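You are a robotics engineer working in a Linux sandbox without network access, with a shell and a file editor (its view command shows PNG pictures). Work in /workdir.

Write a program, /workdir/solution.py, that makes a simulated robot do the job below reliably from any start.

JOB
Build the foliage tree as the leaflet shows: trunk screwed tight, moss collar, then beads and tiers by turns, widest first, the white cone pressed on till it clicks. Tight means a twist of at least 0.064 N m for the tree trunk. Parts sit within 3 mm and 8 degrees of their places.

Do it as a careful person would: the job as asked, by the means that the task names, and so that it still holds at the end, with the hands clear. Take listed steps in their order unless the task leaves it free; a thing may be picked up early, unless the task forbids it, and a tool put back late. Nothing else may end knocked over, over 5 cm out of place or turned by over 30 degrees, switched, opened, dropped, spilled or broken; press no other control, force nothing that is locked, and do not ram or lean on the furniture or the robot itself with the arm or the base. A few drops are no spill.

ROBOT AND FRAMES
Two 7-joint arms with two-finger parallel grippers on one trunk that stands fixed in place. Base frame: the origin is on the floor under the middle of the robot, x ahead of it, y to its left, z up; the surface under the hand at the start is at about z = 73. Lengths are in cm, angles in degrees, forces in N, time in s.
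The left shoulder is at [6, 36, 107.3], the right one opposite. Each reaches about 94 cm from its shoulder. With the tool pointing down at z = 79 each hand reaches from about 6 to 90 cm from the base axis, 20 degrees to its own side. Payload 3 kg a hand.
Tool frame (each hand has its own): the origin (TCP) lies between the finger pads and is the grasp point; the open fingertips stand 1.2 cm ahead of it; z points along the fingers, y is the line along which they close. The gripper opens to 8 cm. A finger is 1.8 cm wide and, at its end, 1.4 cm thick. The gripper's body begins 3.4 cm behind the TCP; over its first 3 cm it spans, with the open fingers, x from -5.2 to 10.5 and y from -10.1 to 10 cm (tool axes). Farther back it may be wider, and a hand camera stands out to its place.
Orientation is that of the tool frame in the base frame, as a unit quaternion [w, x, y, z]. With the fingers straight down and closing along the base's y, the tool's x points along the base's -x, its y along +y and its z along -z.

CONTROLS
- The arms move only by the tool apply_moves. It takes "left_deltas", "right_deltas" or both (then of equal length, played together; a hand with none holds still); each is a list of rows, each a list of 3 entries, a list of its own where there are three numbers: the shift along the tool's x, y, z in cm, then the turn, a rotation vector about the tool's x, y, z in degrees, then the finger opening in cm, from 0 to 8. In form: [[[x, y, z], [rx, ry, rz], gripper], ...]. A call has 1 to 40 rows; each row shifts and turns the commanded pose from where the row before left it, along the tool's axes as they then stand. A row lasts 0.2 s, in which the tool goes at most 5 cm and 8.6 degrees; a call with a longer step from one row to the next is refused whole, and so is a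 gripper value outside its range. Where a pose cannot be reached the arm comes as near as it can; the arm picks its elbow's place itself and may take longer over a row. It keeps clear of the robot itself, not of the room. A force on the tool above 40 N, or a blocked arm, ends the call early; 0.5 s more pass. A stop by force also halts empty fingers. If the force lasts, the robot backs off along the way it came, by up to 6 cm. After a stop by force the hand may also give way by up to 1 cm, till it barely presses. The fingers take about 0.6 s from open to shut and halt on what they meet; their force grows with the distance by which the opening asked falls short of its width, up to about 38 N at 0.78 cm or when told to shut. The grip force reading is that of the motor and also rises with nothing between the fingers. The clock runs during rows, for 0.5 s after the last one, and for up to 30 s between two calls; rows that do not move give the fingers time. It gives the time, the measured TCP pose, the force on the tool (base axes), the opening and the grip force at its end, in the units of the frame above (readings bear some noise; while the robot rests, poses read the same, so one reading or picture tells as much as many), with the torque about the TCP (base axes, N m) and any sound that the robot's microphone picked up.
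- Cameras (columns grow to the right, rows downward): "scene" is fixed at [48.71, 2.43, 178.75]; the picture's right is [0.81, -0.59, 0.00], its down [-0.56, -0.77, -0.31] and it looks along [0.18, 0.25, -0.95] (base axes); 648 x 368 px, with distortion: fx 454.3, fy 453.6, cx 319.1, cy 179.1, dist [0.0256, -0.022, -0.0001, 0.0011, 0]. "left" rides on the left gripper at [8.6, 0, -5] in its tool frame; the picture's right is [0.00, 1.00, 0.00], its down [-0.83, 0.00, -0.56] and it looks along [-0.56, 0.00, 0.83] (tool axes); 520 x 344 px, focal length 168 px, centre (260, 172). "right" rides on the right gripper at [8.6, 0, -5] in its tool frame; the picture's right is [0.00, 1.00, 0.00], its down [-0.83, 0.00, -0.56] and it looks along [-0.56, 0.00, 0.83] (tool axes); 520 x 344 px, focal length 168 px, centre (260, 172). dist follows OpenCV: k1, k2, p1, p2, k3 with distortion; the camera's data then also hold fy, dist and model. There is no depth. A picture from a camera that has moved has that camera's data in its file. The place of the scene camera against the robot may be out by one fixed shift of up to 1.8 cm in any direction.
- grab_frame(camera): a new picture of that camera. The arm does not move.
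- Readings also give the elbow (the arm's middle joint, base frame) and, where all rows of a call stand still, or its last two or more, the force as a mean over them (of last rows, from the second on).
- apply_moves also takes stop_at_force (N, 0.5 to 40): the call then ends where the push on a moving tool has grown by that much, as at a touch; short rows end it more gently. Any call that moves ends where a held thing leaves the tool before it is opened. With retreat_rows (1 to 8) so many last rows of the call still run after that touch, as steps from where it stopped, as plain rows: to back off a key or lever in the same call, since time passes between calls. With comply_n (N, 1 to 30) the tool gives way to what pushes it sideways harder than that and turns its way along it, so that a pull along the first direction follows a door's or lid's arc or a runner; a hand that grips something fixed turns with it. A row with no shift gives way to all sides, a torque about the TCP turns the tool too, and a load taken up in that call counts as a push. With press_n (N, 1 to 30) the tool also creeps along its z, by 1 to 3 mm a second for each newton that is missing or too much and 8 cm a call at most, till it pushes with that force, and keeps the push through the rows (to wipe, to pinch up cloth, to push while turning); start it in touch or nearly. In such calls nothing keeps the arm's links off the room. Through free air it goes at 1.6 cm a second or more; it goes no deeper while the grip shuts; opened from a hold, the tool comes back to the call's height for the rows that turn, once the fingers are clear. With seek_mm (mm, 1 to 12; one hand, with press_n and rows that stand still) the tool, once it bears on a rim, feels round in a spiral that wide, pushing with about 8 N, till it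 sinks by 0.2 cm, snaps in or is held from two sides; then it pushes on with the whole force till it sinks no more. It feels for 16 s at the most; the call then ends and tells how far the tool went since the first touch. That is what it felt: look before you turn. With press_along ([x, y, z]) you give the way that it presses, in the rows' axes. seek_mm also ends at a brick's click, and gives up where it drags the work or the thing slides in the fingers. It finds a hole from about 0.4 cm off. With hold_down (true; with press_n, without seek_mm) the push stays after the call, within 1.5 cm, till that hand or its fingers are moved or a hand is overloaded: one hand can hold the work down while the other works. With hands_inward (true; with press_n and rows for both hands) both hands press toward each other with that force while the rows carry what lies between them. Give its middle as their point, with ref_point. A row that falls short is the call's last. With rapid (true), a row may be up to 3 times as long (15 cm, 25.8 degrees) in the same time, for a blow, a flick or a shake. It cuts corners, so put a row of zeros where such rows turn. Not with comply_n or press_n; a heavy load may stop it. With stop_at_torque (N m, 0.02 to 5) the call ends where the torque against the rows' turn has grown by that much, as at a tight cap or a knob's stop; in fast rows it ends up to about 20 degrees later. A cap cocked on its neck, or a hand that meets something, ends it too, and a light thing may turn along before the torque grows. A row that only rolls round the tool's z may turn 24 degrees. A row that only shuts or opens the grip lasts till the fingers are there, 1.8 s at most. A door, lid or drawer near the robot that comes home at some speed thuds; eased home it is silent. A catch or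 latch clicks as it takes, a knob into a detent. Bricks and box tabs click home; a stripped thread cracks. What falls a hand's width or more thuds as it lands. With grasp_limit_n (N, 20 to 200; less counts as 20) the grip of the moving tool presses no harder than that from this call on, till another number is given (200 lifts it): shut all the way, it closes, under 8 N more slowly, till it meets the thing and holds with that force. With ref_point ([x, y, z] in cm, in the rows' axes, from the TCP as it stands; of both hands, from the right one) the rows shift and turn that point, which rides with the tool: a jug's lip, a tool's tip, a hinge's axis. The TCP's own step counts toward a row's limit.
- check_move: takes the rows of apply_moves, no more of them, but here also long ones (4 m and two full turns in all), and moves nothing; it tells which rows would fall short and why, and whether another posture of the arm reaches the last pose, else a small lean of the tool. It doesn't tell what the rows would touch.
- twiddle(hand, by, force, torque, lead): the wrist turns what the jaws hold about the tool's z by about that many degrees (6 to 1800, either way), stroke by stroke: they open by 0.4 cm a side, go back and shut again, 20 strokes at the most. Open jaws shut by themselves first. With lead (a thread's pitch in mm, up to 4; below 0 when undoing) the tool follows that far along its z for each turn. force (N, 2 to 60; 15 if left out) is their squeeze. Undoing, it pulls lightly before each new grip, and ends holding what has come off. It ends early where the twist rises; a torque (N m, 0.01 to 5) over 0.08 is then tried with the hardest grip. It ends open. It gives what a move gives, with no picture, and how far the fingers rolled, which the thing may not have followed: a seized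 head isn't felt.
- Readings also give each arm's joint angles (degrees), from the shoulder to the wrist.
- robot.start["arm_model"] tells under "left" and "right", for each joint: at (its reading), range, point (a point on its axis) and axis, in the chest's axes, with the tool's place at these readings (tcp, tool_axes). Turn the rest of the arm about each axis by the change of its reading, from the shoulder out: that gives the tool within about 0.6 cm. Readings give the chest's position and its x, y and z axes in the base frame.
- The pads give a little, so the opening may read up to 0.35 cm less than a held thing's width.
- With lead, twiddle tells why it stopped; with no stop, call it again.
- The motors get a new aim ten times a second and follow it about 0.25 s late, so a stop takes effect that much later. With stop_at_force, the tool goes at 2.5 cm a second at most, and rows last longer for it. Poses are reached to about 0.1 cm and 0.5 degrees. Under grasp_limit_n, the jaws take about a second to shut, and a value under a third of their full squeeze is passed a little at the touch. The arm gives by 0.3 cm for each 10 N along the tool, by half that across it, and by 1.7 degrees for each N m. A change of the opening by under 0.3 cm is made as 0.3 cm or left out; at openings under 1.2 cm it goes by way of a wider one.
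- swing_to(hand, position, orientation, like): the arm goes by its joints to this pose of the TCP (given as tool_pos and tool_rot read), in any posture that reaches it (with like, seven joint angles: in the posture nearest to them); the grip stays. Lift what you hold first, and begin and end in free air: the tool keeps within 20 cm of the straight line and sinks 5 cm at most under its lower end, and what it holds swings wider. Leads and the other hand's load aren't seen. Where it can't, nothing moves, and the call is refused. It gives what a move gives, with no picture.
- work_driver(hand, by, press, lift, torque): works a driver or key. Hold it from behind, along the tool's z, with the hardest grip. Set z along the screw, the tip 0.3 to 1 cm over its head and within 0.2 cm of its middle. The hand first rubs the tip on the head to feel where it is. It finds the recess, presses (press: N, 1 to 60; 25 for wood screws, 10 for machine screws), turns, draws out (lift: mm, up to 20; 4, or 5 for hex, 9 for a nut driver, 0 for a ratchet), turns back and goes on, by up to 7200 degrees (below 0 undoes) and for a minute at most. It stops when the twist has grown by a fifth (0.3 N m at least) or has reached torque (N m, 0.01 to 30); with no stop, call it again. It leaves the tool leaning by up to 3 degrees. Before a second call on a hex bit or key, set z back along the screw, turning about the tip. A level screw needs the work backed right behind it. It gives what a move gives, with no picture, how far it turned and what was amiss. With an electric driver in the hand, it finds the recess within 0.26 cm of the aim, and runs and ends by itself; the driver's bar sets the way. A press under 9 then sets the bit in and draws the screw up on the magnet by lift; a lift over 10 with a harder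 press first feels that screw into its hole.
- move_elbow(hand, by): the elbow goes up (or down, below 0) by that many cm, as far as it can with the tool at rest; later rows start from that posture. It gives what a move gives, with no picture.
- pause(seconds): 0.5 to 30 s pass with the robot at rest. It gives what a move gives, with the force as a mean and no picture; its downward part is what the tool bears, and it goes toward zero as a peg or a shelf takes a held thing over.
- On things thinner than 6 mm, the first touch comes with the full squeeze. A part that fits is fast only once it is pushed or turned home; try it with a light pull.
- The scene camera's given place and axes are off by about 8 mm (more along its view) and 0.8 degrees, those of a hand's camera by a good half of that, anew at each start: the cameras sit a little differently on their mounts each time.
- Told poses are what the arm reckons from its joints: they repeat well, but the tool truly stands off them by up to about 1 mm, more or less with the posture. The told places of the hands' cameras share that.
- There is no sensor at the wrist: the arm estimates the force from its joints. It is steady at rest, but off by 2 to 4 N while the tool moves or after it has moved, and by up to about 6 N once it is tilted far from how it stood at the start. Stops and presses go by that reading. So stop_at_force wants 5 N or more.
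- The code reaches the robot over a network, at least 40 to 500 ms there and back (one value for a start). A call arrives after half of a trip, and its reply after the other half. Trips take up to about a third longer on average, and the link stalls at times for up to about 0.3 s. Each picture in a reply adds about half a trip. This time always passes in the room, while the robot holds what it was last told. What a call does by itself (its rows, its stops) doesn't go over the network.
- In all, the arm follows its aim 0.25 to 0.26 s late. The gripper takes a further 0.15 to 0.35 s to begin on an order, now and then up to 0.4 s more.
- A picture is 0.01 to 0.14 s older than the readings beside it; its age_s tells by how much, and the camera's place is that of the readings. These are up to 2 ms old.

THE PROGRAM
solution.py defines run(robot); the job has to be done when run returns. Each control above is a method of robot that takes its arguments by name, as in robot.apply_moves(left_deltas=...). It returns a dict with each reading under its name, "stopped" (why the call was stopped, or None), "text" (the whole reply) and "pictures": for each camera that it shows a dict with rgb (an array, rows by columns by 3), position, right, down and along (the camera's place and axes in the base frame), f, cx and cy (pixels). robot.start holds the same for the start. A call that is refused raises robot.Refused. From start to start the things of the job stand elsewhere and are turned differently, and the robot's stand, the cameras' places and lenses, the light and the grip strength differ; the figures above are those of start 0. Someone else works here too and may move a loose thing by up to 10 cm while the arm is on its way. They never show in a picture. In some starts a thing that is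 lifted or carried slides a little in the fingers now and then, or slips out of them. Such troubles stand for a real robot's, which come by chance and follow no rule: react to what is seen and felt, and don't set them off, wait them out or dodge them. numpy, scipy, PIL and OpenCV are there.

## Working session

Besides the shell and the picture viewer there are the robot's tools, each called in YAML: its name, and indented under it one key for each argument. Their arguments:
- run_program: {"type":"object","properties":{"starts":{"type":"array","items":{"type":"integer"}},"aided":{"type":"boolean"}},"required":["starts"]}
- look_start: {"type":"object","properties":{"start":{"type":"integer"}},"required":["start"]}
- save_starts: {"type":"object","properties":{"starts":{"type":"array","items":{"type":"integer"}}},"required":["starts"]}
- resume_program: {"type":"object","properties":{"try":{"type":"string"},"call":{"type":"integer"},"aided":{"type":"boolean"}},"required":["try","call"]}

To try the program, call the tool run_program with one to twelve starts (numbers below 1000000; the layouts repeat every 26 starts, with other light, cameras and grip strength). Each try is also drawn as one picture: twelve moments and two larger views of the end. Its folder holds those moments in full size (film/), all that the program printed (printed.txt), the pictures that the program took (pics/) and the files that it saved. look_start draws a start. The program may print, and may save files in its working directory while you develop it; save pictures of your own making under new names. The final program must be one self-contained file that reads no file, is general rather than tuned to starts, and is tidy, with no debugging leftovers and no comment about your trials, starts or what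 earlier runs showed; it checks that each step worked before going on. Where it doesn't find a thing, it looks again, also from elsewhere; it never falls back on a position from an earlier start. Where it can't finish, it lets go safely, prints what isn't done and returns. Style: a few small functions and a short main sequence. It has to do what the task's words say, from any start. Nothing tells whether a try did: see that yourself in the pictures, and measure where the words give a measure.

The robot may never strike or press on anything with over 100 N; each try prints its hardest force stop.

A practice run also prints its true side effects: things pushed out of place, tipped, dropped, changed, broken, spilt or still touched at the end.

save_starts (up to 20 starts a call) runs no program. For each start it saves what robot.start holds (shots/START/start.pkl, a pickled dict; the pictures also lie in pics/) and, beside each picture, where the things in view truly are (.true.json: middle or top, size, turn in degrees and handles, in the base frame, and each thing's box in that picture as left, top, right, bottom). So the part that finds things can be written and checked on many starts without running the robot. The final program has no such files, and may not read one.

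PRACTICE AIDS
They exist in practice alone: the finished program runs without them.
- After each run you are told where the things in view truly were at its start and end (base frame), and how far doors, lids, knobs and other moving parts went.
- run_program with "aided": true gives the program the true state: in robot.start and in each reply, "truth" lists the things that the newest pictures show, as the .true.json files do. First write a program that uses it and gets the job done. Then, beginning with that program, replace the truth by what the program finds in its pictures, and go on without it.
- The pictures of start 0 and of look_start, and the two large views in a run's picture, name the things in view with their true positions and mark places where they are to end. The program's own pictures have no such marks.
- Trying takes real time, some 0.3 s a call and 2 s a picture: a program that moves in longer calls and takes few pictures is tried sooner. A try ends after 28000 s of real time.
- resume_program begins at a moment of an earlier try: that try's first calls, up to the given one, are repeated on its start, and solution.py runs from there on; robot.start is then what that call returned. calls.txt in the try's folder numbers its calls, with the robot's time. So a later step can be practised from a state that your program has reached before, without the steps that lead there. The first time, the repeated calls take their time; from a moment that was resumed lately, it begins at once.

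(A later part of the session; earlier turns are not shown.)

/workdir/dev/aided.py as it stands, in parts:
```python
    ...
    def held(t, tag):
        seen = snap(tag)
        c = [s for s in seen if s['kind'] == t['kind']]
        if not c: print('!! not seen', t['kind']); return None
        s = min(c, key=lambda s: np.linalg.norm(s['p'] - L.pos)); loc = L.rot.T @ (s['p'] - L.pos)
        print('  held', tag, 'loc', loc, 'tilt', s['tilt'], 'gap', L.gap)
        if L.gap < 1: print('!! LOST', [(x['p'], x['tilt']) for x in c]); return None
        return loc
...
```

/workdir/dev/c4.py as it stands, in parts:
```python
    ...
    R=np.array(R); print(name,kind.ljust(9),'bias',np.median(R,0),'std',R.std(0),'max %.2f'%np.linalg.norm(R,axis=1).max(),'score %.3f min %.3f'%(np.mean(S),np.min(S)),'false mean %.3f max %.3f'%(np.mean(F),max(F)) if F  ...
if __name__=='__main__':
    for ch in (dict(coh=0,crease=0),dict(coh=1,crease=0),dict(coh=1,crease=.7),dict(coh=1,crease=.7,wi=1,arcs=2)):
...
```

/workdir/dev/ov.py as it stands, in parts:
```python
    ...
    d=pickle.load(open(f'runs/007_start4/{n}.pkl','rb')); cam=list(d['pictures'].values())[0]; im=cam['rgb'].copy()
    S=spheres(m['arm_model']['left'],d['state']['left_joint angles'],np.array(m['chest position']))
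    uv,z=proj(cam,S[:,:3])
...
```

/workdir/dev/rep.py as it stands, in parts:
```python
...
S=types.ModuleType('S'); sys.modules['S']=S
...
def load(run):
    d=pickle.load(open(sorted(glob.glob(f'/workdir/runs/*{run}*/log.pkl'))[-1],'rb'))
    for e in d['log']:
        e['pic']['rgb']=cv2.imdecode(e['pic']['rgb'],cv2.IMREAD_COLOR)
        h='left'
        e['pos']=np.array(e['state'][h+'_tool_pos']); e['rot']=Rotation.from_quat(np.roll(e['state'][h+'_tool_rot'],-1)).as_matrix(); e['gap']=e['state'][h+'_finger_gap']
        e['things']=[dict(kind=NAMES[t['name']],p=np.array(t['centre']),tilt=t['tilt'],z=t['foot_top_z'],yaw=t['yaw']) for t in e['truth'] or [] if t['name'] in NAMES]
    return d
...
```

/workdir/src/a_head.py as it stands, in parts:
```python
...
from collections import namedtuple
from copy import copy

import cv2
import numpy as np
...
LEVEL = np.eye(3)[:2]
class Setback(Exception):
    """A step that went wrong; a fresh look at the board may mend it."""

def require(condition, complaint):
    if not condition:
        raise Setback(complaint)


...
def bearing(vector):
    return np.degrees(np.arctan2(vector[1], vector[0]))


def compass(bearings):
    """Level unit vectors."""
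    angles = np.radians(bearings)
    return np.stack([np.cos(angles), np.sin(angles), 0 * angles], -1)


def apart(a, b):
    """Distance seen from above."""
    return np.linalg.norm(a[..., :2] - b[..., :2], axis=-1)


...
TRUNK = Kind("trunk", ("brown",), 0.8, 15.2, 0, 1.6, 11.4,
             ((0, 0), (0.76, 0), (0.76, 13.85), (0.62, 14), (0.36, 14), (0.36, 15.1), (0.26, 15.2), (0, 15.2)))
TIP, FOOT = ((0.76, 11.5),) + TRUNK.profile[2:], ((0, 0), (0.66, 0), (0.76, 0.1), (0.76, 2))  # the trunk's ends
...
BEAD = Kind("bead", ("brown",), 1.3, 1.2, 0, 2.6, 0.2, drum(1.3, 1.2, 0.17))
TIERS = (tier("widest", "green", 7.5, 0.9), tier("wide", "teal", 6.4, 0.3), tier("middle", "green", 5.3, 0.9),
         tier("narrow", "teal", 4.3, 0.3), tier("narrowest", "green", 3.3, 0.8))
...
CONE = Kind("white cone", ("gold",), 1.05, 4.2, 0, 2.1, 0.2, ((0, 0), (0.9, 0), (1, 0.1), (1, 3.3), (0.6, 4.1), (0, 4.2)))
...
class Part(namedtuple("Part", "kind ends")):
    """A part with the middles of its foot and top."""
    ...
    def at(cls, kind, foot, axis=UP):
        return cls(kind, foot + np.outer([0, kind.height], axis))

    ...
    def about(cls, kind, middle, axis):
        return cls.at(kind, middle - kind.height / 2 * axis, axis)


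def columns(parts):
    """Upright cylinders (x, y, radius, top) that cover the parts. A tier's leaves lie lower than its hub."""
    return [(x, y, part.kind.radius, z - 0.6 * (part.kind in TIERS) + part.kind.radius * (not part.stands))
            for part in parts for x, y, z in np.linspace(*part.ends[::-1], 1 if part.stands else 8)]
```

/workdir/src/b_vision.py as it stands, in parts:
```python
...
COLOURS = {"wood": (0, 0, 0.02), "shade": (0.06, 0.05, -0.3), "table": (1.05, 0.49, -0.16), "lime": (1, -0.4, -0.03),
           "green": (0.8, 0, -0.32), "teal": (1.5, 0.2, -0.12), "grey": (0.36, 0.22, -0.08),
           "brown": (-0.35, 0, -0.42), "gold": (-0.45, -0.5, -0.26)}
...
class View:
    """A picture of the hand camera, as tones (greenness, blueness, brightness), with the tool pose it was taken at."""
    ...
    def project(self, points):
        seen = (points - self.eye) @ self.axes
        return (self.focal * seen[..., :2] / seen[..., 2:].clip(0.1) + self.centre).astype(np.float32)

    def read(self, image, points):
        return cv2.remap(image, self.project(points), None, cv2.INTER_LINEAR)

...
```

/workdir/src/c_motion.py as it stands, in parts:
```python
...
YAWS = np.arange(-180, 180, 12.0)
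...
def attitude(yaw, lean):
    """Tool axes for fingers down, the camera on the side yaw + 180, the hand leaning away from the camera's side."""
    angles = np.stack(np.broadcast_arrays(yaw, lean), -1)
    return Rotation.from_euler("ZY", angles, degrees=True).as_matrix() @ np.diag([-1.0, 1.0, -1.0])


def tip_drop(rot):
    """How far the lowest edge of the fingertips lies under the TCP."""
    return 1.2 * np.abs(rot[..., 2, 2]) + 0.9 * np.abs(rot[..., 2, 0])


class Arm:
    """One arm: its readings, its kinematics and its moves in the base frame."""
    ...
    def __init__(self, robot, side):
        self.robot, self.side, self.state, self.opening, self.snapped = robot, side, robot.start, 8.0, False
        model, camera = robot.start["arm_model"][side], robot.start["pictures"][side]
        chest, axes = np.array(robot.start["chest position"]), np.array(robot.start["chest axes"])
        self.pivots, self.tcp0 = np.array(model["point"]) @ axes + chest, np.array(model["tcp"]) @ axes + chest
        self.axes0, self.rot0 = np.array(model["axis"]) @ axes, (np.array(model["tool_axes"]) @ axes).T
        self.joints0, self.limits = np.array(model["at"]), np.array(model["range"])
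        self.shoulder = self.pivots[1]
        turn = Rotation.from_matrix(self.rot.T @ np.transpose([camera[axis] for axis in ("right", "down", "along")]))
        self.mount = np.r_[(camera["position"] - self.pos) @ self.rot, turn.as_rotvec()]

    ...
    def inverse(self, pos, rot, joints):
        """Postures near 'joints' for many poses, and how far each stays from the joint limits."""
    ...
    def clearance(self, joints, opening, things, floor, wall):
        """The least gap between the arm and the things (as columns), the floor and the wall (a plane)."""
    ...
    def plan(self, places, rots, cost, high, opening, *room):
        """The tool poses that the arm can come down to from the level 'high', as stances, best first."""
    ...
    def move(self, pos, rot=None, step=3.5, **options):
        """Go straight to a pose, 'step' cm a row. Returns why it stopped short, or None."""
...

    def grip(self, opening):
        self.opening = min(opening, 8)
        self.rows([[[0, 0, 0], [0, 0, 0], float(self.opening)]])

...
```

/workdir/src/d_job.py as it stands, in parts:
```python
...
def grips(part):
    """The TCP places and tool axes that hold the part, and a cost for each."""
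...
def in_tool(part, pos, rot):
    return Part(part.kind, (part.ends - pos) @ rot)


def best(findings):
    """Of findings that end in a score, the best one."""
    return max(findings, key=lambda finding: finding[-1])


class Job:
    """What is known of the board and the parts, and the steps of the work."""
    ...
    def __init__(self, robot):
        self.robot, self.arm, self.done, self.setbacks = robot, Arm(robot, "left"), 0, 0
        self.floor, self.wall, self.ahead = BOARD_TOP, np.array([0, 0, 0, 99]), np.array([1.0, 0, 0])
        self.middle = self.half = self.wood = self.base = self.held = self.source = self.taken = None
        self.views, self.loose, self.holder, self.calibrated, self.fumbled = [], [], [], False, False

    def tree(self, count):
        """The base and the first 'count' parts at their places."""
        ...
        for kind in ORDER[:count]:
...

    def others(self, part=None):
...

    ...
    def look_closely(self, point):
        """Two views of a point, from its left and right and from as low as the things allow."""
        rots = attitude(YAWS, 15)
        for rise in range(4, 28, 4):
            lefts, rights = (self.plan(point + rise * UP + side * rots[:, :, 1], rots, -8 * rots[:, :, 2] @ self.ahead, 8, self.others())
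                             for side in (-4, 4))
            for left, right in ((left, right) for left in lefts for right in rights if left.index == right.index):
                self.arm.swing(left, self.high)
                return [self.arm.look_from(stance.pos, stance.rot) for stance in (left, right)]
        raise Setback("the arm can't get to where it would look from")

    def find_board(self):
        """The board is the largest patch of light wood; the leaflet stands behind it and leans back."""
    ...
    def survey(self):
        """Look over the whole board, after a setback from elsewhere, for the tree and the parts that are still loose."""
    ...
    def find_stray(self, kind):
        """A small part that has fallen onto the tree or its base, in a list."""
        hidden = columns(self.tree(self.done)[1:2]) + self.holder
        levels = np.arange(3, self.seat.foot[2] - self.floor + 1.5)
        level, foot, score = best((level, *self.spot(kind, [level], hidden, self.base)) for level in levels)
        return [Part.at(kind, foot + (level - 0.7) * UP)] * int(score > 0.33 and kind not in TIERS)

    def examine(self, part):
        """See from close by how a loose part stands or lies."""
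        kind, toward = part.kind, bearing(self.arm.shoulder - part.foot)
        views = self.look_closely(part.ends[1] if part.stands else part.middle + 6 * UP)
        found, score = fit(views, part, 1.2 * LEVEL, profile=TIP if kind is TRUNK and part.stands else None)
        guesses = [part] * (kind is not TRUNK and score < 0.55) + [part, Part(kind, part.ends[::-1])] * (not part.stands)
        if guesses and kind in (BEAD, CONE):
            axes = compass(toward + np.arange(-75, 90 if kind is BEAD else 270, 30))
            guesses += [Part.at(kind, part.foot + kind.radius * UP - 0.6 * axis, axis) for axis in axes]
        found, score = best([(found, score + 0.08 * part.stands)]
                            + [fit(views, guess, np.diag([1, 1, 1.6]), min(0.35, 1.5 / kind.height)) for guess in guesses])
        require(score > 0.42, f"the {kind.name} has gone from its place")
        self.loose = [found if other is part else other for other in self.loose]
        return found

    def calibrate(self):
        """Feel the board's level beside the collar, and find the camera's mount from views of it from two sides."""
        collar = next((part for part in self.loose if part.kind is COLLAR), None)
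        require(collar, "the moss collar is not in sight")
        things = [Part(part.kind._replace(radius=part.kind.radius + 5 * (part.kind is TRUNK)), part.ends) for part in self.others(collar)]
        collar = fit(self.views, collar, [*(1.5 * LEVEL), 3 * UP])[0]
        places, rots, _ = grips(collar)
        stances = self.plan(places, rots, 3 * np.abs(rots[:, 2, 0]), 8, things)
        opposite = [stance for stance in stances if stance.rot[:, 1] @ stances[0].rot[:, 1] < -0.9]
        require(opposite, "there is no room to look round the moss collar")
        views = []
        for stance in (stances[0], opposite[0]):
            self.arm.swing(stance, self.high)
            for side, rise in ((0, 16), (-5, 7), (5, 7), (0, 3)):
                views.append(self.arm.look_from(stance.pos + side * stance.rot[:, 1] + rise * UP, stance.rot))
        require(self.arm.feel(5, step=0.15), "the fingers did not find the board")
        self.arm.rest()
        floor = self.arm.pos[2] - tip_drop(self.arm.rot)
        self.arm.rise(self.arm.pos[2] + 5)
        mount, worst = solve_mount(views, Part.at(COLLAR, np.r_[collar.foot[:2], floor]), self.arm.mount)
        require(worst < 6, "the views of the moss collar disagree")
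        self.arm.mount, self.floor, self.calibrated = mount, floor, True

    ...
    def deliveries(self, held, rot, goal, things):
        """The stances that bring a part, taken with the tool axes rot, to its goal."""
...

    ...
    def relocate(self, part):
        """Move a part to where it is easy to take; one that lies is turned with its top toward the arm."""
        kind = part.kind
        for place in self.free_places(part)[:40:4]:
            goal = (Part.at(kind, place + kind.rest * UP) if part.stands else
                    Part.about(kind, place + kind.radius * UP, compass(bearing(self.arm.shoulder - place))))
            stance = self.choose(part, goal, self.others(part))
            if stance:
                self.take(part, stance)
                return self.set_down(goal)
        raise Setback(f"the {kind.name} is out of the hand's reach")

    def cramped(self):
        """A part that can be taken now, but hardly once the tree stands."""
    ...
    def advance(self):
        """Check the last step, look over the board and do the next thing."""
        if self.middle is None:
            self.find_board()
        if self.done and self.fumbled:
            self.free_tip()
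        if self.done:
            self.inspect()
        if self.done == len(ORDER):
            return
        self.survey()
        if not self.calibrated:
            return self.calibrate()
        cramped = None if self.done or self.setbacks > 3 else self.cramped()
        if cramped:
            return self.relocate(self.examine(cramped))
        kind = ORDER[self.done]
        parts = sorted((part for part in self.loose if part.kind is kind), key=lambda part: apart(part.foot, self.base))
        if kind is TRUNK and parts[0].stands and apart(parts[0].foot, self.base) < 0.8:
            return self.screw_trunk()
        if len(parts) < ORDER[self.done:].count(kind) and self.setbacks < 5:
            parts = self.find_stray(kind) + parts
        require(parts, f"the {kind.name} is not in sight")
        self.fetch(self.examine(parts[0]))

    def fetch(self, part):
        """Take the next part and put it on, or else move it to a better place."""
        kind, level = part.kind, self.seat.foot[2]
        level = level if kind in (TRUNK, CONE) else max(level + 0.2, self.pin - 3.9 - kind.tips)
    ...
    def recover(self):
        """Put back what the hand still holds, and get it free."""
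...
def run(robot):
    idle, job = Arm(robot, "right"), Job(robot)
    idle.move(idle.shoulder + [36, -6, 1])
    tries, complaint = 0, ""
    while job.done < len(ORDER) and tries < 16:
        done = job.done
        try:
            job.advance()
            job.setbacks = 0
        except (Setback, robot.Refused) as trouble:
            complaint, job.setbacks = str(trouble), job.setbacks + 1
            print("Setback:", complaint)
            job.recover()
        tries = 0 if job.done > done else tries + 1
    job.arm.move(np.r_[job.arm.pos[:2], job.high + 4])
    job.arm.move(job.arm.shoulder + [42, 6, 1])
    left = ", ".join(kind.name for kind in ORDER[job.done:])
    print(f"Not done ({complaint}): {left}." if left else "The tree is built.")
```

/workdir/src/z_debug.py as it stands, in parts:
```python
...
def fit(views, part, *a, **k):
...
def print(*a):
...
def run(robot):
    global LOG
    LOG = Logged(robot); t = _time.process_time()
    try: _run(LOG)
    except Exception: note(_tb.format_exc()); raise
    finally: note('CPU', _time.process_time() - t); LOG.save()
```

```bash
cd /workdir; python - <<'E'
def sub(f,a,b):
    s=open(f).read(); assert s.count(a)==1,(f,a,s.count(a)); open(f,'w').write(s.replace(a,b))
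D='src/d_job.py'
s=open(D).read()
i,j=s.index('    def examine(self, part):'),s.index('    def calibrate(self):')
s=s[:i]+'''    def examine(self, part):
        """See from close by how a loose part stands or lies."""
        kind, guesses = part.kind, []
        views = self.look_closely(part.ends[1] if part.stands else part.middle + 6 * UP)
        found, score = fit(views, part, 1.2 * LEVEL, profile=TIP if kind is TRUNK and part.stands else None)
        if not part.stands:
            guesses = [part, Part(kind, part.ends[::-1])]
        elif score < 0.55 and kind is not TRUNK:
            headings = bearing(self.arm.shoulder - part.foot) + np.arange(-75, {BEAD: 90, CONE: 270}.get(kind, -75), 30)
            guesses = [part] + [Part.at(kind, part.foot + kind.radius * UP - 0.6 * axis, axis) for axis in compass(headings)]
        found, score = best([(found, score + 0.08 * part.stands)]
                            + [fit(views, guess, np.diag([1, 1, 1.6]), min(0.35, 1.5 / kind.height)) for guess in guesses])
        require(score > 0.42, f"the {kind.name} has gone from its place")
        self.loose = [found if other is part else other for other in self.loose]
        return found

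'''+s[j:]
open(D,'w').write(s)
sub(D,'''        return [Part.at(kind, foot + (level - 0.7) * UP)] * int(score > 0.33 and kind not in TIERS)''','''        return [Part.at(kind, foot + (level - 0.7) * UP)] if score > 0.33 and kind not in TIERS else []''')
E
cat > dev/mock.py <<'E'
"""A crude stand-in robot, to catch exceptions and to try the planner on odd poses."""
from rep import *
import copy,time
UP=S.UP
def rgb(name):
    a,b,c=np.array(S.COLOURS[name])+[-0.35,-0.26,2.58] if name in S.COLOURS else {'dark':(0.5,0.1,1.9),'white':(0.3,.2,2.6),'hub':(0.63,-.22,2.26)}[name]
    g=2*c; return tuple(float(x) for x in np.clip(np.exp([g-a/3,g,g+b])-12,0,255))
class Mock:
    class Refused(Exception): pass
    def __init__(s,start=1,drop=None,verbose=False):
        s.start=pickle.load(open(f'/workdir/shots/{start}/start.pkl','rb')); s.arm=S.Arm(s,'left'); s.state={k:v for k,v in s.start.items()}
        s.pos,s.rot,s.gap,s.q=s.arm.pos,s.arm.rot,8.0,s.arm.joints; s.held=None; s.n=0; s.drop=drop; s.verbose=verbose; s.clicked=False
        T=S.TIERS; P=lambda k,x,y: S.Part.at(k,np.array([x,y,74.1+k.rest]))
        s.parts=[P(S.BASE,67.7,27.5),P(S.TRUNK,67.7,16),P(S.COLLAR,67.2,40),P(S.CONE,85.4,30.5)]+[P(S.BEAD,*p) for p in ((70.2,9),(72.3,3),(79.7,21.7),(79.7,27.5),(79.7,33.3))]+[P(k,*p) for k,p in zip(T,((82.7,58),(83.7,-3.5),(81.7,11.3),(79.7,42.7),(69.2,50)))]
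        s.stack=78.1; s.order=[]; s.axis=np.array([67.7,27.5,0]); s.worst=99
    def reply(s,stopped=None,text=''):
        s.n+=1; s.state=dict(s.state,stopped=stopped,text=text,left_tool_pos=s.pos.round(2).tolist(),left_tool_rot=np.roll(Rotation.from_matrix(s.rot).as_quat(),1).tolist(),left_finger_gap=s.gap)
        s.state['left_joint angles']=s.q.tolist(); return s.state
    def pause(s,**k): return s.reply()
    def sync(s):
        if s.held: s.parts[s.held[0]]=S.Part(s.parts[s.held[0]].kind,s.pos+s.held[1]@s.rot.T)
    def swing_to(s,hand,position,orientation,like):
        s.pos,s.rot,s.q=np.array(position),Rotation.from_quat(np.roll(orientation,-1)).as_matrix(),np.array(like); s.sync(); return s.reply()
    def support(s,p,held=False):
        d=S.apart(p.foot,s.axis); k=p.kind
        if not p.stands: return 74.1+k.radius
        if k is S.TRUNK: return 78.5 if d<.25 else 79.5 if d<1.15 else 78.1 if d<5.5 else 74.1
        if S.apart(s.parts[1].foot,s.axis)<.3 and d<k.width/2+.3: return 93.3 if d>.25 else s.stack if k is not S.CONE else 92.1 if s.clicked else 92.5
        return 74.1+k.rest
    def let_go(s):
        i=s.held[0]; p=s.parts[i]; s.held=None; z=s.support(p)
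        if p.stands and S.apart(p.foot,s.axis)<.25:
            s.parts[i]=S.Part.at(p.kind,s.axis+z*UP)
            if p.kind is not S.TRUNK and i not in s.order: s.stack+=p.kind.height; s.order.append(i)
        else: s.parts[i]=S.Part.at(p.kind,np.r_[p.foot[:2],z],UP if p.stands else S.compass(S.bearing(p.axis)))
    def apply_moves(s,left_deltas=None,right_deltas=None,stop_at_force=None):
        if left_deltas is None: return s.reply()
        assert 1<=len(left_deltas)<=40; text=''
        for sh,tu,g in left_deltas:
            assert np.linalg.norm(sh)<=5 and np.linalg.norm(tu)<=8.6 and 0<=g<=8
            s.pos=s.pos+s.rot@sh; s.rot=s.rot@Rotation.from_rotvec(tu,degrees=True).as_matrix(); s.sync()
            if s.held and g>s.gap+.2: s.let_go()
            if not s.held:
                for i,p in enumerate(s.parts[1:],1):
                    e=(p.ends-s.pos)@s.rot; pts=np.linspace(*e,40)
                    if g<p.kind.width<=s.gap+.01 and ((np.abs(pts[:,1])<1)&(np.abs(pts[:,0])<1.3)&(np.abs(pts[:,2])<1.2)).any(): s.held=(i,e*[1,0,1]); s.gap=p.kind.width-.12; s.sync(); break
                else: s.gap=g
            if s.held and s.drop and (new:=s.drop(s,s.parts[s.held[0]])) is not None:
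                s.parts[s.held[0]]=new; s.held=None; s.gap=0; return s.reply('left the tool')
            under=74.1-(s.pos[2]-S.tip_drop(s.rot))
            if s.held:
                p=s.parts[s.held[0]]
                if p.kind is S.CONE and (stop_at_force or 0)>20 and S.apart(p.foot,s.axis)<.25 and not s.clicked: s.clicked=True; text='heard: snap'
                under=max(under,s.support(p)-p.foot[2]) if (s.rot@sh)[2]<-1e-3 else under
            if under>0.01: s.pos=s.pos+under*UP; s.sync(); return s.reply('touch',text)
        q,spare=s.arm.inverse(s.pos[None],s.rot[None],s.q[None]); s.q=q[0]; s.worst=min(s.worst,spare[0])
        return s.reply(None,text)
    def twiddle(s,**k):
        ok=S.apart(s.parts[1].foot,s.axis)<.3 and S.apart(s.pos,s.axis)<.5
        if ok: s.parts[1]=S.Part.at(S.TRUNK,s.axis+78.1*UP)
        s.gap=2.5; return s.reply('the torque asked for' if ok else None)
    def grab_frame(s,camera):
        pic=dict(s.start['pictures']['left'],rgb=np.zeros((344,520,3),np.uint8)); v=S.View(pic,s.pos,s.rot,s.arm.mount)
        yy,xx=np.mgrid[:344,:520]; ray=np.dstack([(xx-v.centre[0])/v.focal,(yy-v.centre[1])/v.focal,np.ones_like(xx)])@v.axes.T
        hit=v.eye+ray*((74.1-v.eye[2])/np.minimum(ray[...,2],-1e-3))[...,None]
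        im=np.where(((np.abs(hit[...,0]-76.2)<16)&(np.abs(hit[...,1]-27.5)<41))[...,None],rgb('wood'),rgb('table')).astype(np.uint8)
        solids=[]
        def cyl(p,r0,z0,r1,z1,col,dz=0):
            a,b=np.linalg.svd([p.axis])[2][1:]; t=np.linspace(0,6.283,32)[:,None]; c=np.cos(t)*a+np.sin(t)*b
            pts=np.r_[p.foot+z0*p.axis+r0*c,p.foot+z1*p.axis+r1*c]; solids.append((max(p.foot[2]+z*p.axis[2] for z in (z0,z1))+dz,pts,col))
        for p in s.parts:
            k=p.kind
            if k is S.BASE: cyl(p,4.45,0,5.7,3.5,'grey'); cyl(p,5.7,3.5,5.4,4,'grey')
            elif k is S.TRUNK: [cyl(p,.76,z,.76,z+.5,'brown',-.3) for z in np.arange(0,13.9,.5)]; cyl(p,.36,14,.36,15.2,'brown')
            elif k is S.CONE: cyl(p,1,0,1,1.35,'gold'); cyl(p,.6,1.8,1,2.8,'white'); cyl(p,1,2.8,.6,4.1,'white')
            elif k in S.TIERS: cyl(p,k.radius*.9,0,1.5,.6,k.colours[0]); cyl(p,1.4,0.6,1.4,1.35,'hub'); cyl(p,.86,1.35,.86,1.35,'dark',.01)
            else: cyl(p,k.radius,0.05,k.radius,k.height-.05,k.colours[0]); p.stands and cyl(p,.7,k.height,.7,k.height,'shade',.01)
        for _,pts,col in sorted(solids,key=lambda x:x[0]):
            if ((pts-v.eye)@v.axes[:,2]).min()>1: cv2.fillConvexPoly(im,cv2.convexHull((v.project(pts)*16).astype(np.int32)),rgb(col),cv2.LINE_AA,4)
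        pic['rgb']=np.clip(im+np.random.normal(0,2,im.shape),0,255).astype(np.uint8); s.pic=pic['rgb']; s.n+=1
        return {'pictures':{'left':pic}}
def lying(k,x,y,h): return S.Part.about(k,np.array([x,y,74.1+k.radius]),S.compass(h))
if __name__=='__main__':
    todo={S.TRUNK:lying(S.TRUNK,73,17,100),S.CONE:lying(S.CONE,66,-4,20),S.BEAD:lying(S.BEAD,66,60,70)} if len(sys.argv)>1 else {}
    m=Mock(drop=lambda s,p: todo.pop(p.kind,None) if p.foot[2]>85 else None); t=time.time()
    S.run(m); print(m.n,[m.parts[i].kind.name for i in m.order],m.clicked,m.worst,time.time()-t)
E
cd dev; (timeout 500 python mock.py 2>&1 | tail -20) & (timeout 500 python mock.py drops 2>&1 | tail -20 | sed 's/^/D /'); wait
```

```text
Setback: the arm can't get to where it would look from
Setback: the tree's base is not in sight
Setback: the arm can't get to where it would look from
Setback: the arm can't get to where it would look from
Setback: the tree's base is not in sight
Setback: the arm can't get to where it would look from
Setback: the arm can't get to where it would look from
Setback: the tree's base is not in sight
Setback: the arm can't get to where it would look from
Setback: the arm can't get to where it would look from
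Setback: the tree's base is not in sight
Setback: the arm can't get to where it would look from
Setback: the arm can't get to where it would look from
Setback: the tree's base is not in sight
Setback: the arm can't get to where it would look from
Setback: the arm can't get to where it would look from
Setback: the tree's base is not in sight
Not done (the tree's base is not in sight): wide tier, bead, middle tier, bead, narrow tier, bead, narrowest tier, white cone.
753 ['moss collar', 'bead', 'widest tier', 'bead'] False 12.949561242637202 84.52796959877014
D Setback: the trunk finds no footing
D Setback: the arm can't get to where it would look from
D Setback: the tree's base is not in sight
D Setback: the arm can't get to where it would look from
D Setback: the arm can't get to where it would look from
D Setback: the tree's base is not in sight
D Setback: the arm can't get to where it would look from
D Setback: the arm can't get to where it would look from
D Setback: the tree's base is not in sight
D Setback: the arm can't get to where it would look from
D Setback: the arm can't get to where it would look from
D Setback: the tree's base is not in sight
D Setback: the arm can't get to where it would look from
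D Setback: the arm can't get to where it would look from
D Setback: the tree's base is not in sight
D Setback: the arm can't get to where it would look from
D Setback: the arm can't get to where it would look from
D Setback: the tree's base is not in sight
D Not done (the tree's base is not in sight): wide tier, bead, middle tier, bead, narrow tier, bead, narrowest tier, white cone.
D 896 ['moss collar', 'bead', 'widest tier', 'bead'] False 9.557439056899359 107.41617369651794
```

```bash
cd /workdir/dev; cat > m1.py <<'E'
from mock import *
m=Mock(); j=S.Job(m); j.find_board(); print(j.middle,j.half)
along=0.55*j.half[1]*np.cross(UP,j.ahead)
for sh in (0,12,8,-5):
    for side in (0,1,-1):
        rots=S.attitude(S.YAWS,30); aim=j.middle+sh*j.ahead+side*along
        st=j.plan(np.r_[aim[:2],j.high]-14*j.ahead,rots,-8*rots[:,:,2]@j.ahead,8,[])
        print(sh,side,len(st),st and (S.YAWS[st[0].index],st[0].posture.round()))
j.survey()
for p in j.loose:
    try: j.look_closely(p.ends[1]); print(p.kind.name,p.foot,m.pos,m.rot[:,2],m.q.round())
    except S.Setback as e: print(p.kind.name,e)
E
python m1.py
```

```text
[76.13 27.49  0.  ] [15.88 40.75]
0 0 84 (np.float64(-180.0), array([  12.,   -3.,   -5.,  139.,  -17.,   14., -157.]))
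0 1 84 (np.float64(-168.0), array([ -15.,   -1.,    1.,  138.,    4.,   13., -185.]))
0 -1 82 (np.float64(-180.0), array([  17.,    9.,   13.,  121.,  -37.,   28., -121.]))
12 0 64 (np.float64(-180.0), array([  12.,   15.,   -5.,  115.,   -7.,   20., -167.]))
12 1 60 (np.float64(-168.0), array([ -11.,   17.,   -0.,  114.,   -0.,   20., -179.]))
12 -1 41 (np.float64(-180.0), array([  16.,   27.,   11.,   97.,  -32.,   33., -132.]))
8 0 82 (np.float64(-180.0), array([  13.,    9.,   -6.,  124.,   -9.,   17., -164.]))
8 1 81 (np.float64(-168.0), array([ -12.,   11.,    0.,  122.,    0.,   17., -180.]))
8 -1 53 (np.float64(-180.0), array([  16.,   21.,   12.,  106.,  -34.,   31., -128.]))
-5 0 83 (np.float64(-180.0), array([  14.,  -11.,   -6.,  148.,  -21.,   14., -153.]))
-5 1 84 (np.float64(-168.0), array([ -17.,   -9.,    2.,  147.,    8.,   12., -189.]))
-5 -1 83 (np.float64(-180.0), array([  16.,    3.,   16.,  129.,  -38.,   27., -117.]))
trunk [67.69 16.03 74.1 ] [67.7  12.04 93.3 ] [ 0.26  0.   -0.97] [  25.   23.   -4.  113.   -8.   30. -151.]
widest tier [82.76 57.74 75.  ] [83.59 53.82 80.4 ] [ 0.25  0.05 -0.97] [ -23.   60.   14.   72.  -18.   36. -172.]
wide tier the arm can't get to where it would look from
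middle tier [81.76 11.49 75.  ] [81.76  7.49 80.4 ] [ 0.26  0.   -0.97] [  24.   62.   -4.   65.   -4.   39. -155.]
narrow tier [79.51 42.49 74.4 ] [80.34 38.57 79.8 ] [ 0.25  0.05 -0.97] [   1.   50.   -3.   90.   -2.   26. -167.]
narrowest tier [69.26 49.99 74.9 ] [70.09 46.07 80.3 ] [ 0.25  0.05 -0.97] [  -7.   36.   -2.  115.    0.   14. -177.]
moss collar [67.26 39.99 74.1 ] [68.09 36.07 79.1 ] [ 0.25  0.05 -0.97] [   6.   35.   -6.  120.   -1.   10. -165.]
bead [72.26  3.74 74.1 ] [70.64  0.08 79.3 ] [ 0.24 -0.11 -0.97] [  31.   50.   -2.   91.   -1.   24. -174.]
bead [79.76 33.24 74.1 ] [79.76 29.24 79.3 ] [ 0.26  0.   -0.97] [   7.   50.   -2.   91.   -1.   25. -174.]
bead [79.51 21.99 74.1 ] [79.51 17.99 79.3 ] [ 0.26  0.   -0.97] [   6.   53.   10.   85.  -22.   29. -152.]
bead [70.51  9.24 74.1 ] [73.98  7.24 83.3 ] [ 0.13  0.22 -0.97] [ 19.  51.   9.  78. -28.  54. -78.]
bead [79.51 27.74 74.1 ] [79.51 23.74 79.3 ] [ 0.26  0.   -0.97] [  12.   51.   -3.   89.   -2.   26. -168.]
white cone [84.76 30.49 74.1 ] [84.76 26.49 82.3 ] [ 0.26  0.   -0.97] [   8.   56.   -1.   74.   -1.   35. -172.]
```

```bash
cd /workdir/dev; cat > m2.py <<'E'
from mock import *
for s in range(0,26,3): 
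    m=Mock(s); print(s,m.arm.shoulder,end='; ')
m=Mock(1); j=S.Job(m); j.find_board(); print()
ys=np.arange(-14,8,3); print('    ',ys)
for x in range(92,70,-3):
    row=[]
    for y in ys:
        p=S.Part.at(S.TIERS[1],np.array([x,y,74.4])); st=j.plan(*S.grips(p),4.6,[])
        row.append('%3d'%np.degrees(np.arccos(-st[0].rot[2,2])) if st else '  -')
    print(x,*row)
E
python m2.py; cd ../runs; grep -h "FIT take wide tier" 015*/notes.txt | cut -c1-120; grep -h "CHOOSE wide tier" 015*/notes.txt | cut -c1-170
```

```text
0 [  6.02  35.99 107.29]; 3 [  6.   36.  107.3]; 6 [  6.    36.02 107.29]; 9 [  6.01  35.99 107.3 ]; 12 [  6.01  36.   107.31]; 15 [  6.    36.   107.31]; 18 [  6.01  35.99 107.29]; 21 [  6.02  36.   107.3 ]; 24 [  6.    36.   107.31]; 
     [-14 -11  -8  -5  -2   1   4   7]
92   -   -   -   -   -   -   -   -
89   -   -   -   -   -   -   -  40
86   -   -   -   -  40  40  30  29
83   -   -   -  40  30  20  20  20
80   -  40  30  20  20  20  20  20
77  30  30  20  20  20  20  20  20
74  20  20  20  20  20  20  20  20
71  20  20  20  20  20  20  20  20
FIT take wide tier pic92 score 0.68 foot [83.65 -3.41 74.45] moved [ 0.06 -0.07  0.  ] axis [0. 0. 1.] err [-0.05  0.09]
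FIT take wide tier pic77 score 0.79 foot [83.23 -3.33 73.44] moved [-0.41  0.39  0.  ] axis [0. 0. 1.] err [-0.47  0.17]
FIT take wide tier pic81 score 0.71 foot [83.61 -3.53 74.45] moved [-0.05  0.13  0.  ] axis [0. 0. 1.] err [-0.09  0.07]
FIT take wide tier pic77 score 0.80 foot [83.63 -3.5  74.43] moved [0.17 0.01 0.  ] axis [0. 0. 1.] err [-0.07  0.  ] to
CHOOSE wide tier [83.59 -3.34 74.45] -> [67.7  27.52 88.65] room 3.0 z [ 0.46 -0.2  -0.87] q [  28.   52.   -1.   56.   -1.   43. -176.]
CHOOSE wide tier [83.64 -3.72 73.44] -> [67.69 27.43 88.65] room 2.2 z [ 0.46 -0.2  -0.87] q [  28.   53.   -1.   54.   -1.   43. -176.]
CHOOSE wide tier [83.66 -3.66 74.45] -> [67.69 27.43 88.65] room 3.1 z [ 0.46 -0.2  -0.87] q [  28.   52.   -1.   54.   -1.   43. -176.]
CHOOSE wide tier [83.46 -3.51 74.43] -> [67.7  27.41 88.63] room 2.9 z [ 0.46 -0.2  -0.87] q [  28.   52.   -1.   56.   -1.   42. -176.]
```

```bash
cd /workdir; python - <<'E'
def sub(f,a,b):
    s=open(f).read(); assert s.count(a)==1,(f,a,s.count(a)); open(f,'w').write(s.replace(a,b))
D='src/d_job.py'
sub(D,'''        rots = attitude(YAWS, 15)
        for rise in range(4, 28, 4):
            lefts, rights = (self.plan(point + rise * UP + side * rots[:, :, 1], rots, -8 * rots[:, :, 2] @ self.ahead, 8, self.others())
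                             for side in (-4, 4))
''','''        for rise, lean in product(range(0, 24, 4), (15, 35)):
            rots = attitude(YAWS, lean)
            lefts, rights = (self.plan(point + rise * UP + rots @ [0, side, -4], rots, -8 * rots[:, :, 2] @ self.ahead, 8, self.others())
                             for side in (-4, 4))
''')
sub('src/a_head.py','from copy import copy\n','from copy import copy\nfrom itertools import product\n')
sub(D,'''        self.robot, self.arm, self.done, self.setbacks = robot, Arm(robot, "left"), 0, 0
''','''        self.robot, self.arm, self.idle, self.done, self.setbacks = robot, Arm(robot, "left"), Arm(robot, "right"), 0, 0
''')
sub(D,'''        raise Setback(f"the {kind.name} is out of the hand's reach")

''','''        raise OutOfReach(f"the {kind.name} is out of the hand's reach")

    def change_hands(self):
        self.arm.park(self.high)
        self.arm, self.idle = self.idle, self.arm

    def pass_over(self, part):
        """Have the other arm bring a part within reach."""
        self.change_hands()
        try:
            self.relocate(self.examine(part))
        finally:
            self.recover()
            self.change_hands()

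''')
sub(D,'''        raise Setback("the arm can't get to where it would look from")
''','''        raise OutOfReach("the arm can't get to where it would look from")
''')
sub(D,'''        self.fetch(self.examine(parts[0]))
''','''        try:
            self.fetch(self.examine(parts[0]))
        except OutOfReach:
            self.pass_over(parts[0])
''')
sub('src/a_head.py','''def require(''','''class OutOfReach(Setback):
    """The arm has no posture for what is wanted."""


def require(''')
sub('src/c_motion.py','''    def grip(self, opening):''','''    def park(self, high):
        """Rise to the level 'high' and draw back toward the shoulder."""
        self.move(np.r_[self.pos[:2], max(high, self.pos[2])])
        self.move(self.shoulder + [38, np.copysign(6, self.shoulder[1]), 1])

    def grip(self, opening):''')
sub(D,'''    idle, job = Arm(robot, "right"), Job(robot)
    idle.move(idle.shoulder + [36, -6, 1])
''','''    job = Job(robot)
    job.idle.park(job.high)
''')
sub(D,'''    job.arm.move(np.r_[job.arm.pos[:2], job.high + 4])
    job.arm.move(job.arm.shoulder + [42, 6, 1])
''','''    job.arm.park(job.high + 4)
''')
M='dev/mock.py'
sub(M,'k.radius*.9,0,1.5','k.radius,0,1.5')
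s=open(M).read()
# two arms
s=s.replace("s.pos,s.rot,s.gap,s.q=s.arm.pos,s.arm.rot,8.0,s.arm.joints;","s.pos,s.rot,s.gap,s.q=s.arm.pos,s.arm.rot,8.0,s.arm.joints; a=S.Arm(s,'right'); s.other=(a,a.pos,a.rot,8.0,a.joints);")
s=s.replace("    def reply(s,","    def use(s,h):\n        if h!=s.arm.side: s.other,(s.arm,s.pos,s.rot,s.gap,s.q)=(s.arm,s.pos,s.rot,s.gap,s.q),s.other\n    def reply(s,")
s=s.replace("text=text,left_tool_pos=s.pos.round(2).tolist(),left_tool_rot=np.roll(Rotation.from_matrix(s.rot).as_quat(),1).tolist(),left_finger_gap=s.gap)","text=text,**{s.arm.side+k:v for k,v in dict(_tool_pos=s.pos.round(2).tolist(),_tool_rot=np.roll(Rotation.from_matrix(s.rot).as_quat(),1).tolist(),_finger_gap=s.gap).items()})")
s=s.replace("s.state['left_joint angles']","s.state[s.arm.side+'_joint angles']")
s=s.replace("        s.pos,s.rot,s.q=np.array(position)","        s.use(hand); s.pos,s.rot,s.q=np.array(position)")
s=s.replace("        if left_deltas is None: return s.reply()\n","        s.use('left' if left_deltas else 'right'); left_deltas=left_deltas or right_deltas\n")
s=s.replace("s.start['pictures']['left'],rgb","s.start['pictures'][camera],rgb").replace("{'left':pic}","{camera:pic}")
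s=s.replace("    S.run(m);","    if todo: m.parts[10]=S.Part.at(S.TIERS[1],np.array([85.5,-7,74.4]))\n    _f=S.Job.examine\n    def ex(j,p):\n        r=_f(j,p); r.stands or print('examined',r.kind.name,r.foot,r.axis); return r\n    S.Job.examine=ex\n    S.run(m);")
open(M,'w').write(s)
E
cd dev; (timeout 550 python mock.py 2>&1 | tail -12) & (timeout 550 python mock.py drops 2>&1 | tail -22 | sed 's/^/D /'); wait
```

```text
The tree is built.
852 ['moss collar', 'bead', 'widest tier', 'bead', 'wide tier', 'bead', 'middle tier', 'bead', 'narrow tier', 'bead', 'narrowest tier', 'white cone'] True 13.02784158497214 60.25041365623474
D Setback: left the tool
D Setback: the trunk is not in sight
D Setback: left the tool
D Setback: the trunk is not in sight
D Setback: left the tool
D examined trunk [74.16  9.31 74.27] [-0.14  0.98  0.11]
D Setback: the fingers missed the trunk
D examined trunk [74.25  9.42 74.6 ] [-0.15  0.99  0.08]
D Setback: the trunk finds no footing
D Setback: the trunk finds no footing
D Setback: the trunk finds no footing
D Setback: the base has gone from its place
D Setback: the trunk finds no footing
D Setback: the trunk finds no footing
D Setback: the fingers missed the trunk
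D Not done (the fingers missed the trunk): trunk, moss collar, bead, widest tier, bead, wide tier, bead, middle tier, bead, narrow tier, bead, narrowest tier, white cone.
D 531 [] False 9.450738926289613 70.27218270301819
```

```bash
cd /workdir/dev; sed -i 's/    todo={S.TRUNK:lying(S.TRUNK,73,17,100),/    todo={**({S.TRUNK:lying(S.TRUNK,74,16,60)} if sys.argv[-1]=="t" else {}),/' mock.py; (timeout 550 python mock.py t 2>&1 | tail -22) & (timeout 550 python mock.py drops 2>&1 | tail -22 | sed 's/^/D /'); wait; cd ..; sed -i 's/    except Exception: note(_tb.format_exc()); raise/    except Exception as e: note(_tb.format_exc()); _print("CRASH", repr(e))/' src/z_debug.py
```

```text
examined trunk [70.29  9.62 74.64] [0.5  0.87 0.01]
Setback: the trunk is out of the hand's reach
examined trunk [70.17  9.51 74.67] [0.5  0.86 0.01]
examined trunk [70.23  9.56 74.73] [0.5  0.86 0.01]
Setback: the trunk is out of the hand's reach
examined trunk [70.21  9.48 74.86] [ 0.5   0.87 -0.01]
examined trunk [70.31  9.6  75.  ] [ 0.5   0.87 -0.01]
Setback: the trunk is out of the hand's reach
examined trunk [70.02  9.65 73.99] [0.52 0.85 0.08]
examined trunk [70.27  9.58 74.31] [0.5  0.86 0.05]
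Setback: the trunk is out of the hand's reach
examined trunk [70.24  9.57 74.75] [ 0.5   0.87 -0.01]
examined trunk [70.26  9.58 74.5 ] [0.5  0.86 0.03]
Setback: the trunk is out of the hand's reach
examined trunk [70.24  9.47 74.85] [ 0.5   0.87 -0.01]
examined trunk [70.33  9.65 74.83] [ 0.5   0.87 -0.01]
Setback: the trunk is out of the hand's reach
examined trunk [70.16  9.52 74.63] [0.51 0.86 0.02]
examined trunk [70.17  9.56 74.26] [0.51 0.86 0.07]
Setback: the trunk is out of the hand's reach
Not done (the trunk is out of the hand's reach): trunk, moss collar, bead, widest tier, bead, wide tier, bead, middle tier, bead, narrow tier, bead, narrowest tier, white cone.
472 [] False 6.34213166386084 87.41558456420898
D Setback: the bead finds no footing
D examined bead [66.56 60.73 75.33] [ 0.06 -0.97  0.25]
D Setback: the bead finds no footing
D examined bead [66.79 60.76 75.45] [-0.1  -0.97 -0.24]
D Setback: the bead finds no footing
D examined bead [66.98 60.93 75.46] [-0.13 -0.97 -0.23]
D Setback: the bead finds no footing
D examined bead [67.17 60.99 75.5 ] [-0.02 -0.98 -0.18]
D Setback: the bead finds no footing
D Setback: the bead finds no footing
D examined bead [68.07 59.32 75.45] [-0.73  0.63 -0.28]
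D Setback: the bead finds no footing
D examined bead [68.11 59.4  75.1 ] [-0.63  0.72  0.28]
D Setback: the bead finds no footing
D examined bead [68.57 59.68 75.82] [-0.75  0.54 -0.38]
D Setback: the bead has gone from its place
D examined bead [68.34 59.44 75.14] [-0.67  0.72  0.18]
D Setback: the bead finds no footing
D Setback: the bead finds no footing
D Setback: the bead finds no footing
D Not done (the bead finds no footing): bead, narrowest tier, white cone.
D 1593 ['moss collar', 'bead', 'widest tier', 'bead', 'bead', 'middle tier', 'bead', 'narrow tier'] False -99.0 104.43402743339539
```

```bash
cd /workdir/dev; cat > m3.py <<'E'
from mock import *
m=Mock(); j=S.Job(m); j.find_board(); j.survey(); j.loose=[p for p in j.loose if p.kind is not S.TRUNK and not (p.kind in (S.BEAD,S.CONE) and p.foot[0]>78)]
p=lying(S.TRUNK,74,16,60); st=j.plan(*S.grips(p),3.2,j.others())
print(len(st),[(round(s.room,1),S.in_tool(p,s.pos,s.rot).axis.round(1),S.in_tool(p,s.pos,s.rot).foot.round(1)) for s in st[:40:6]])
goal=j.tree(1)[1]
for flip in (0,180):
  for lean in range(-30,51,20):
    rot=S.attitude(60+flip,lean); held=S.in_tool(p,p.foot+12.8*p.axis+0.7*UP,rot)
    d=j.deliveries(held,rot,goal,j.others())
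    print(flip,lean,held.axis,len(d),d and (round(d[0].room,1),d[0].rot[:,2],d[0].rot[:,0],d[0].posture.round()))
print(m.arm.limits)
E
python m3.py
```

```text
3 [(np.float64(0.9), array([0.9, 0. , 0.5]), array([-9.4, -0. , -4.4]))]
0 -30 [-0.87 -0.    0.5 ] 0 []
0 -10 [-0.98 -0.    0.17] 0 []
0 10 [-0.98 -0.   -0.17] 23 (np.float64(3.4), array([-0.49, -0.85, -0.17]), array([ 0.09,  0.15, -0.98]), array([ -13.,   48.,    4.,   69.,   57.,  118., -128.]))
0 30 [-0.87 -0.   -0.5 ] 31 (np.float64(7.4), array([-0.27, -0.82, -0.5 ]), array([ 0.15,  0.48, -0.87]), array([  -9.,   31.,    0.,   89.,   51.,   95., -129.]))
0 50 [-0.64 -0.   -0.77] 65 (np.float64(11.3), array([ 0.07, -0.64, -0.77]), array([-0.08,  0.76, -0.64]), array([  -0.,   15.,   -3.,  109.,   47.,   63., -112.]))
180 -30 [ 0.87  0.   -0.5 ] 51 (np.float64(13.1), array([-0.09,  0.86, -0.5 ]), array([-0.05,  0.5 ,  0.87]), array([ 23.,  33.,   0.,  86., -50.,  98., -50.]))
180 -10 [ 0.98  0.   -0.17] 42 (np.float64(11.2), array([-0.3 ,  0.94, -0.17]), array([-0.05,  0.17,  0.98]), array([ 28.,  51.,  -4.,  64., -56., 122., -52.]))
180 10 [0.98 0.   0.17] 31 (np.float64(6.4), array([-0.1 ,  0.98,  0.17]), array([ 0.02, -0.17,  0.98]), array([ 36.,  50., -12.,  78., -70., 118., -53.]))
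180 30 [0.87 0.   0.5 ] 0 []
180 50 [0.64 0.   0.77] 0 []
[[-164.  164.]
 [ -99.   99.]
 [-164.  164.]
 [   6.  174.]
 [-164.  164.]
 [ -33.  179.]
 [-209.  119.]]
```

```bash
cd /workdir/dev; cat > m3.py <<'E'
from mock import *
m=Mock(); j=S.Job(m); j.find_board(); j.survey(); j.loose=[p for p in j.loose if p.kind is not S.TRUNK and not (p.kind in (S.BEAD,S.CONE) and p.foot[0]>78)]
p=lying(S.TRUNK,74,16,60); print(j.holder,j.base)
for name,things in [('none',[])]+[(o.kind.name,[o]) for o in j.others()]:
    print(name,len(j.plan(*S.grips(p),3.2,things)),end='; ')
j.holder=[]; print(len(j.plan(*S.grips(p),3.2,[])), len(S.grips(p)[0]))
E
python m3.py
```

```text
[(np.float64(67.75999450683594), np.float64(16.239990234375), 3, 77.1)] [67.76 27.74]
none 120; widest tier 120; wide tier 120; middle tier 120; narrow tier 120; narrowest tier 120; moss collar 120; bead 120; bead 114; base 6; 158 54
```

```bash
cd /workdir/dev; cat >> m3.py <<'E'
pl,ro,co=S.grips(p); base=j.tree(0)
st=j.plan(pl,ro,co,3.2,[])
seen=set()
for s in st:
    if s.index in seen: continue
    seen.add(s.index)
    q,_=m.arm.inverse(s.pos[None],s.rot[None],s.posture[None])
    h=S.in_tool(p,s.pos,s.rot)
    if np.linalg.norm(h.foot)<9: print(s.pos,h.axis,m.arm.clearance(q,3.2,S.columns(base),74.1,j.wall),m.arm.clearance(q,3.2,[(0,0,0,0)],74.1,j.wall))
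E
python m3.py | tail -18 | cut -c1-120
```

```text
[74.1  16.17 75.5 ] [1. 0. 0.] [1.08] [5.5]
[74.1  16.17 75.5 ] [-1.  0.  0.] [1.08] [5.5]
[74.1  16.17 75.64] [0.98 0.   0.17] [1.68] [5.55]
[74.1  16.17 75.64] [ 0.98  0.   -0.17] [0.74] [5.17]
[74.1  16.17 75.64] [-0.98  0.   -0.17] [0.74] [5.55]
[74.1  16.17 75.64] [-0.98  0.    0.17] [1.68] [5.17]
[74.1  16.17 75.74] [0.94 0.   0.34] [2.23] [5.39]
[74.1  16.17 75.74] [-0.94  0.   -0.34] [0.41] [5.39]
[74.1  16.17 75.74] [ 0.94  0.   -0.34] [0.41] [3.35]
[74.1  16.17 75.79] [0.87 0.   0.5 ] [2.73] [5.03]
[74.1  16.17 75.79] [-0.87  0.   -0.5 ] [0.03] [5.03]
[74.1  16.17 75.74] [-0.94  0.    0.34] [2.23] [3.35]
[74.1  16.17 75.8 ] [ 0.77 -0.    0.64] [3.19] [4.46]
[74.1  16.17 75.8 ] [-0.77  0.   -0.64] [-0.54] [4.46]
[74.1  16.17 75.76] [0.64 0.   0.77] [3.62] [3.72]
[74.1  16.17 75.76] [-0.64  0.   -0.77] [-1.28] [3.72]
[74.1  16.17 75.79] [ 0.87  0.   -0.5 ] [0.03] [1.41]
[74.1  16.17 75.79] [-0.87  0.    0.5 ] [1.41] [1.41]
```

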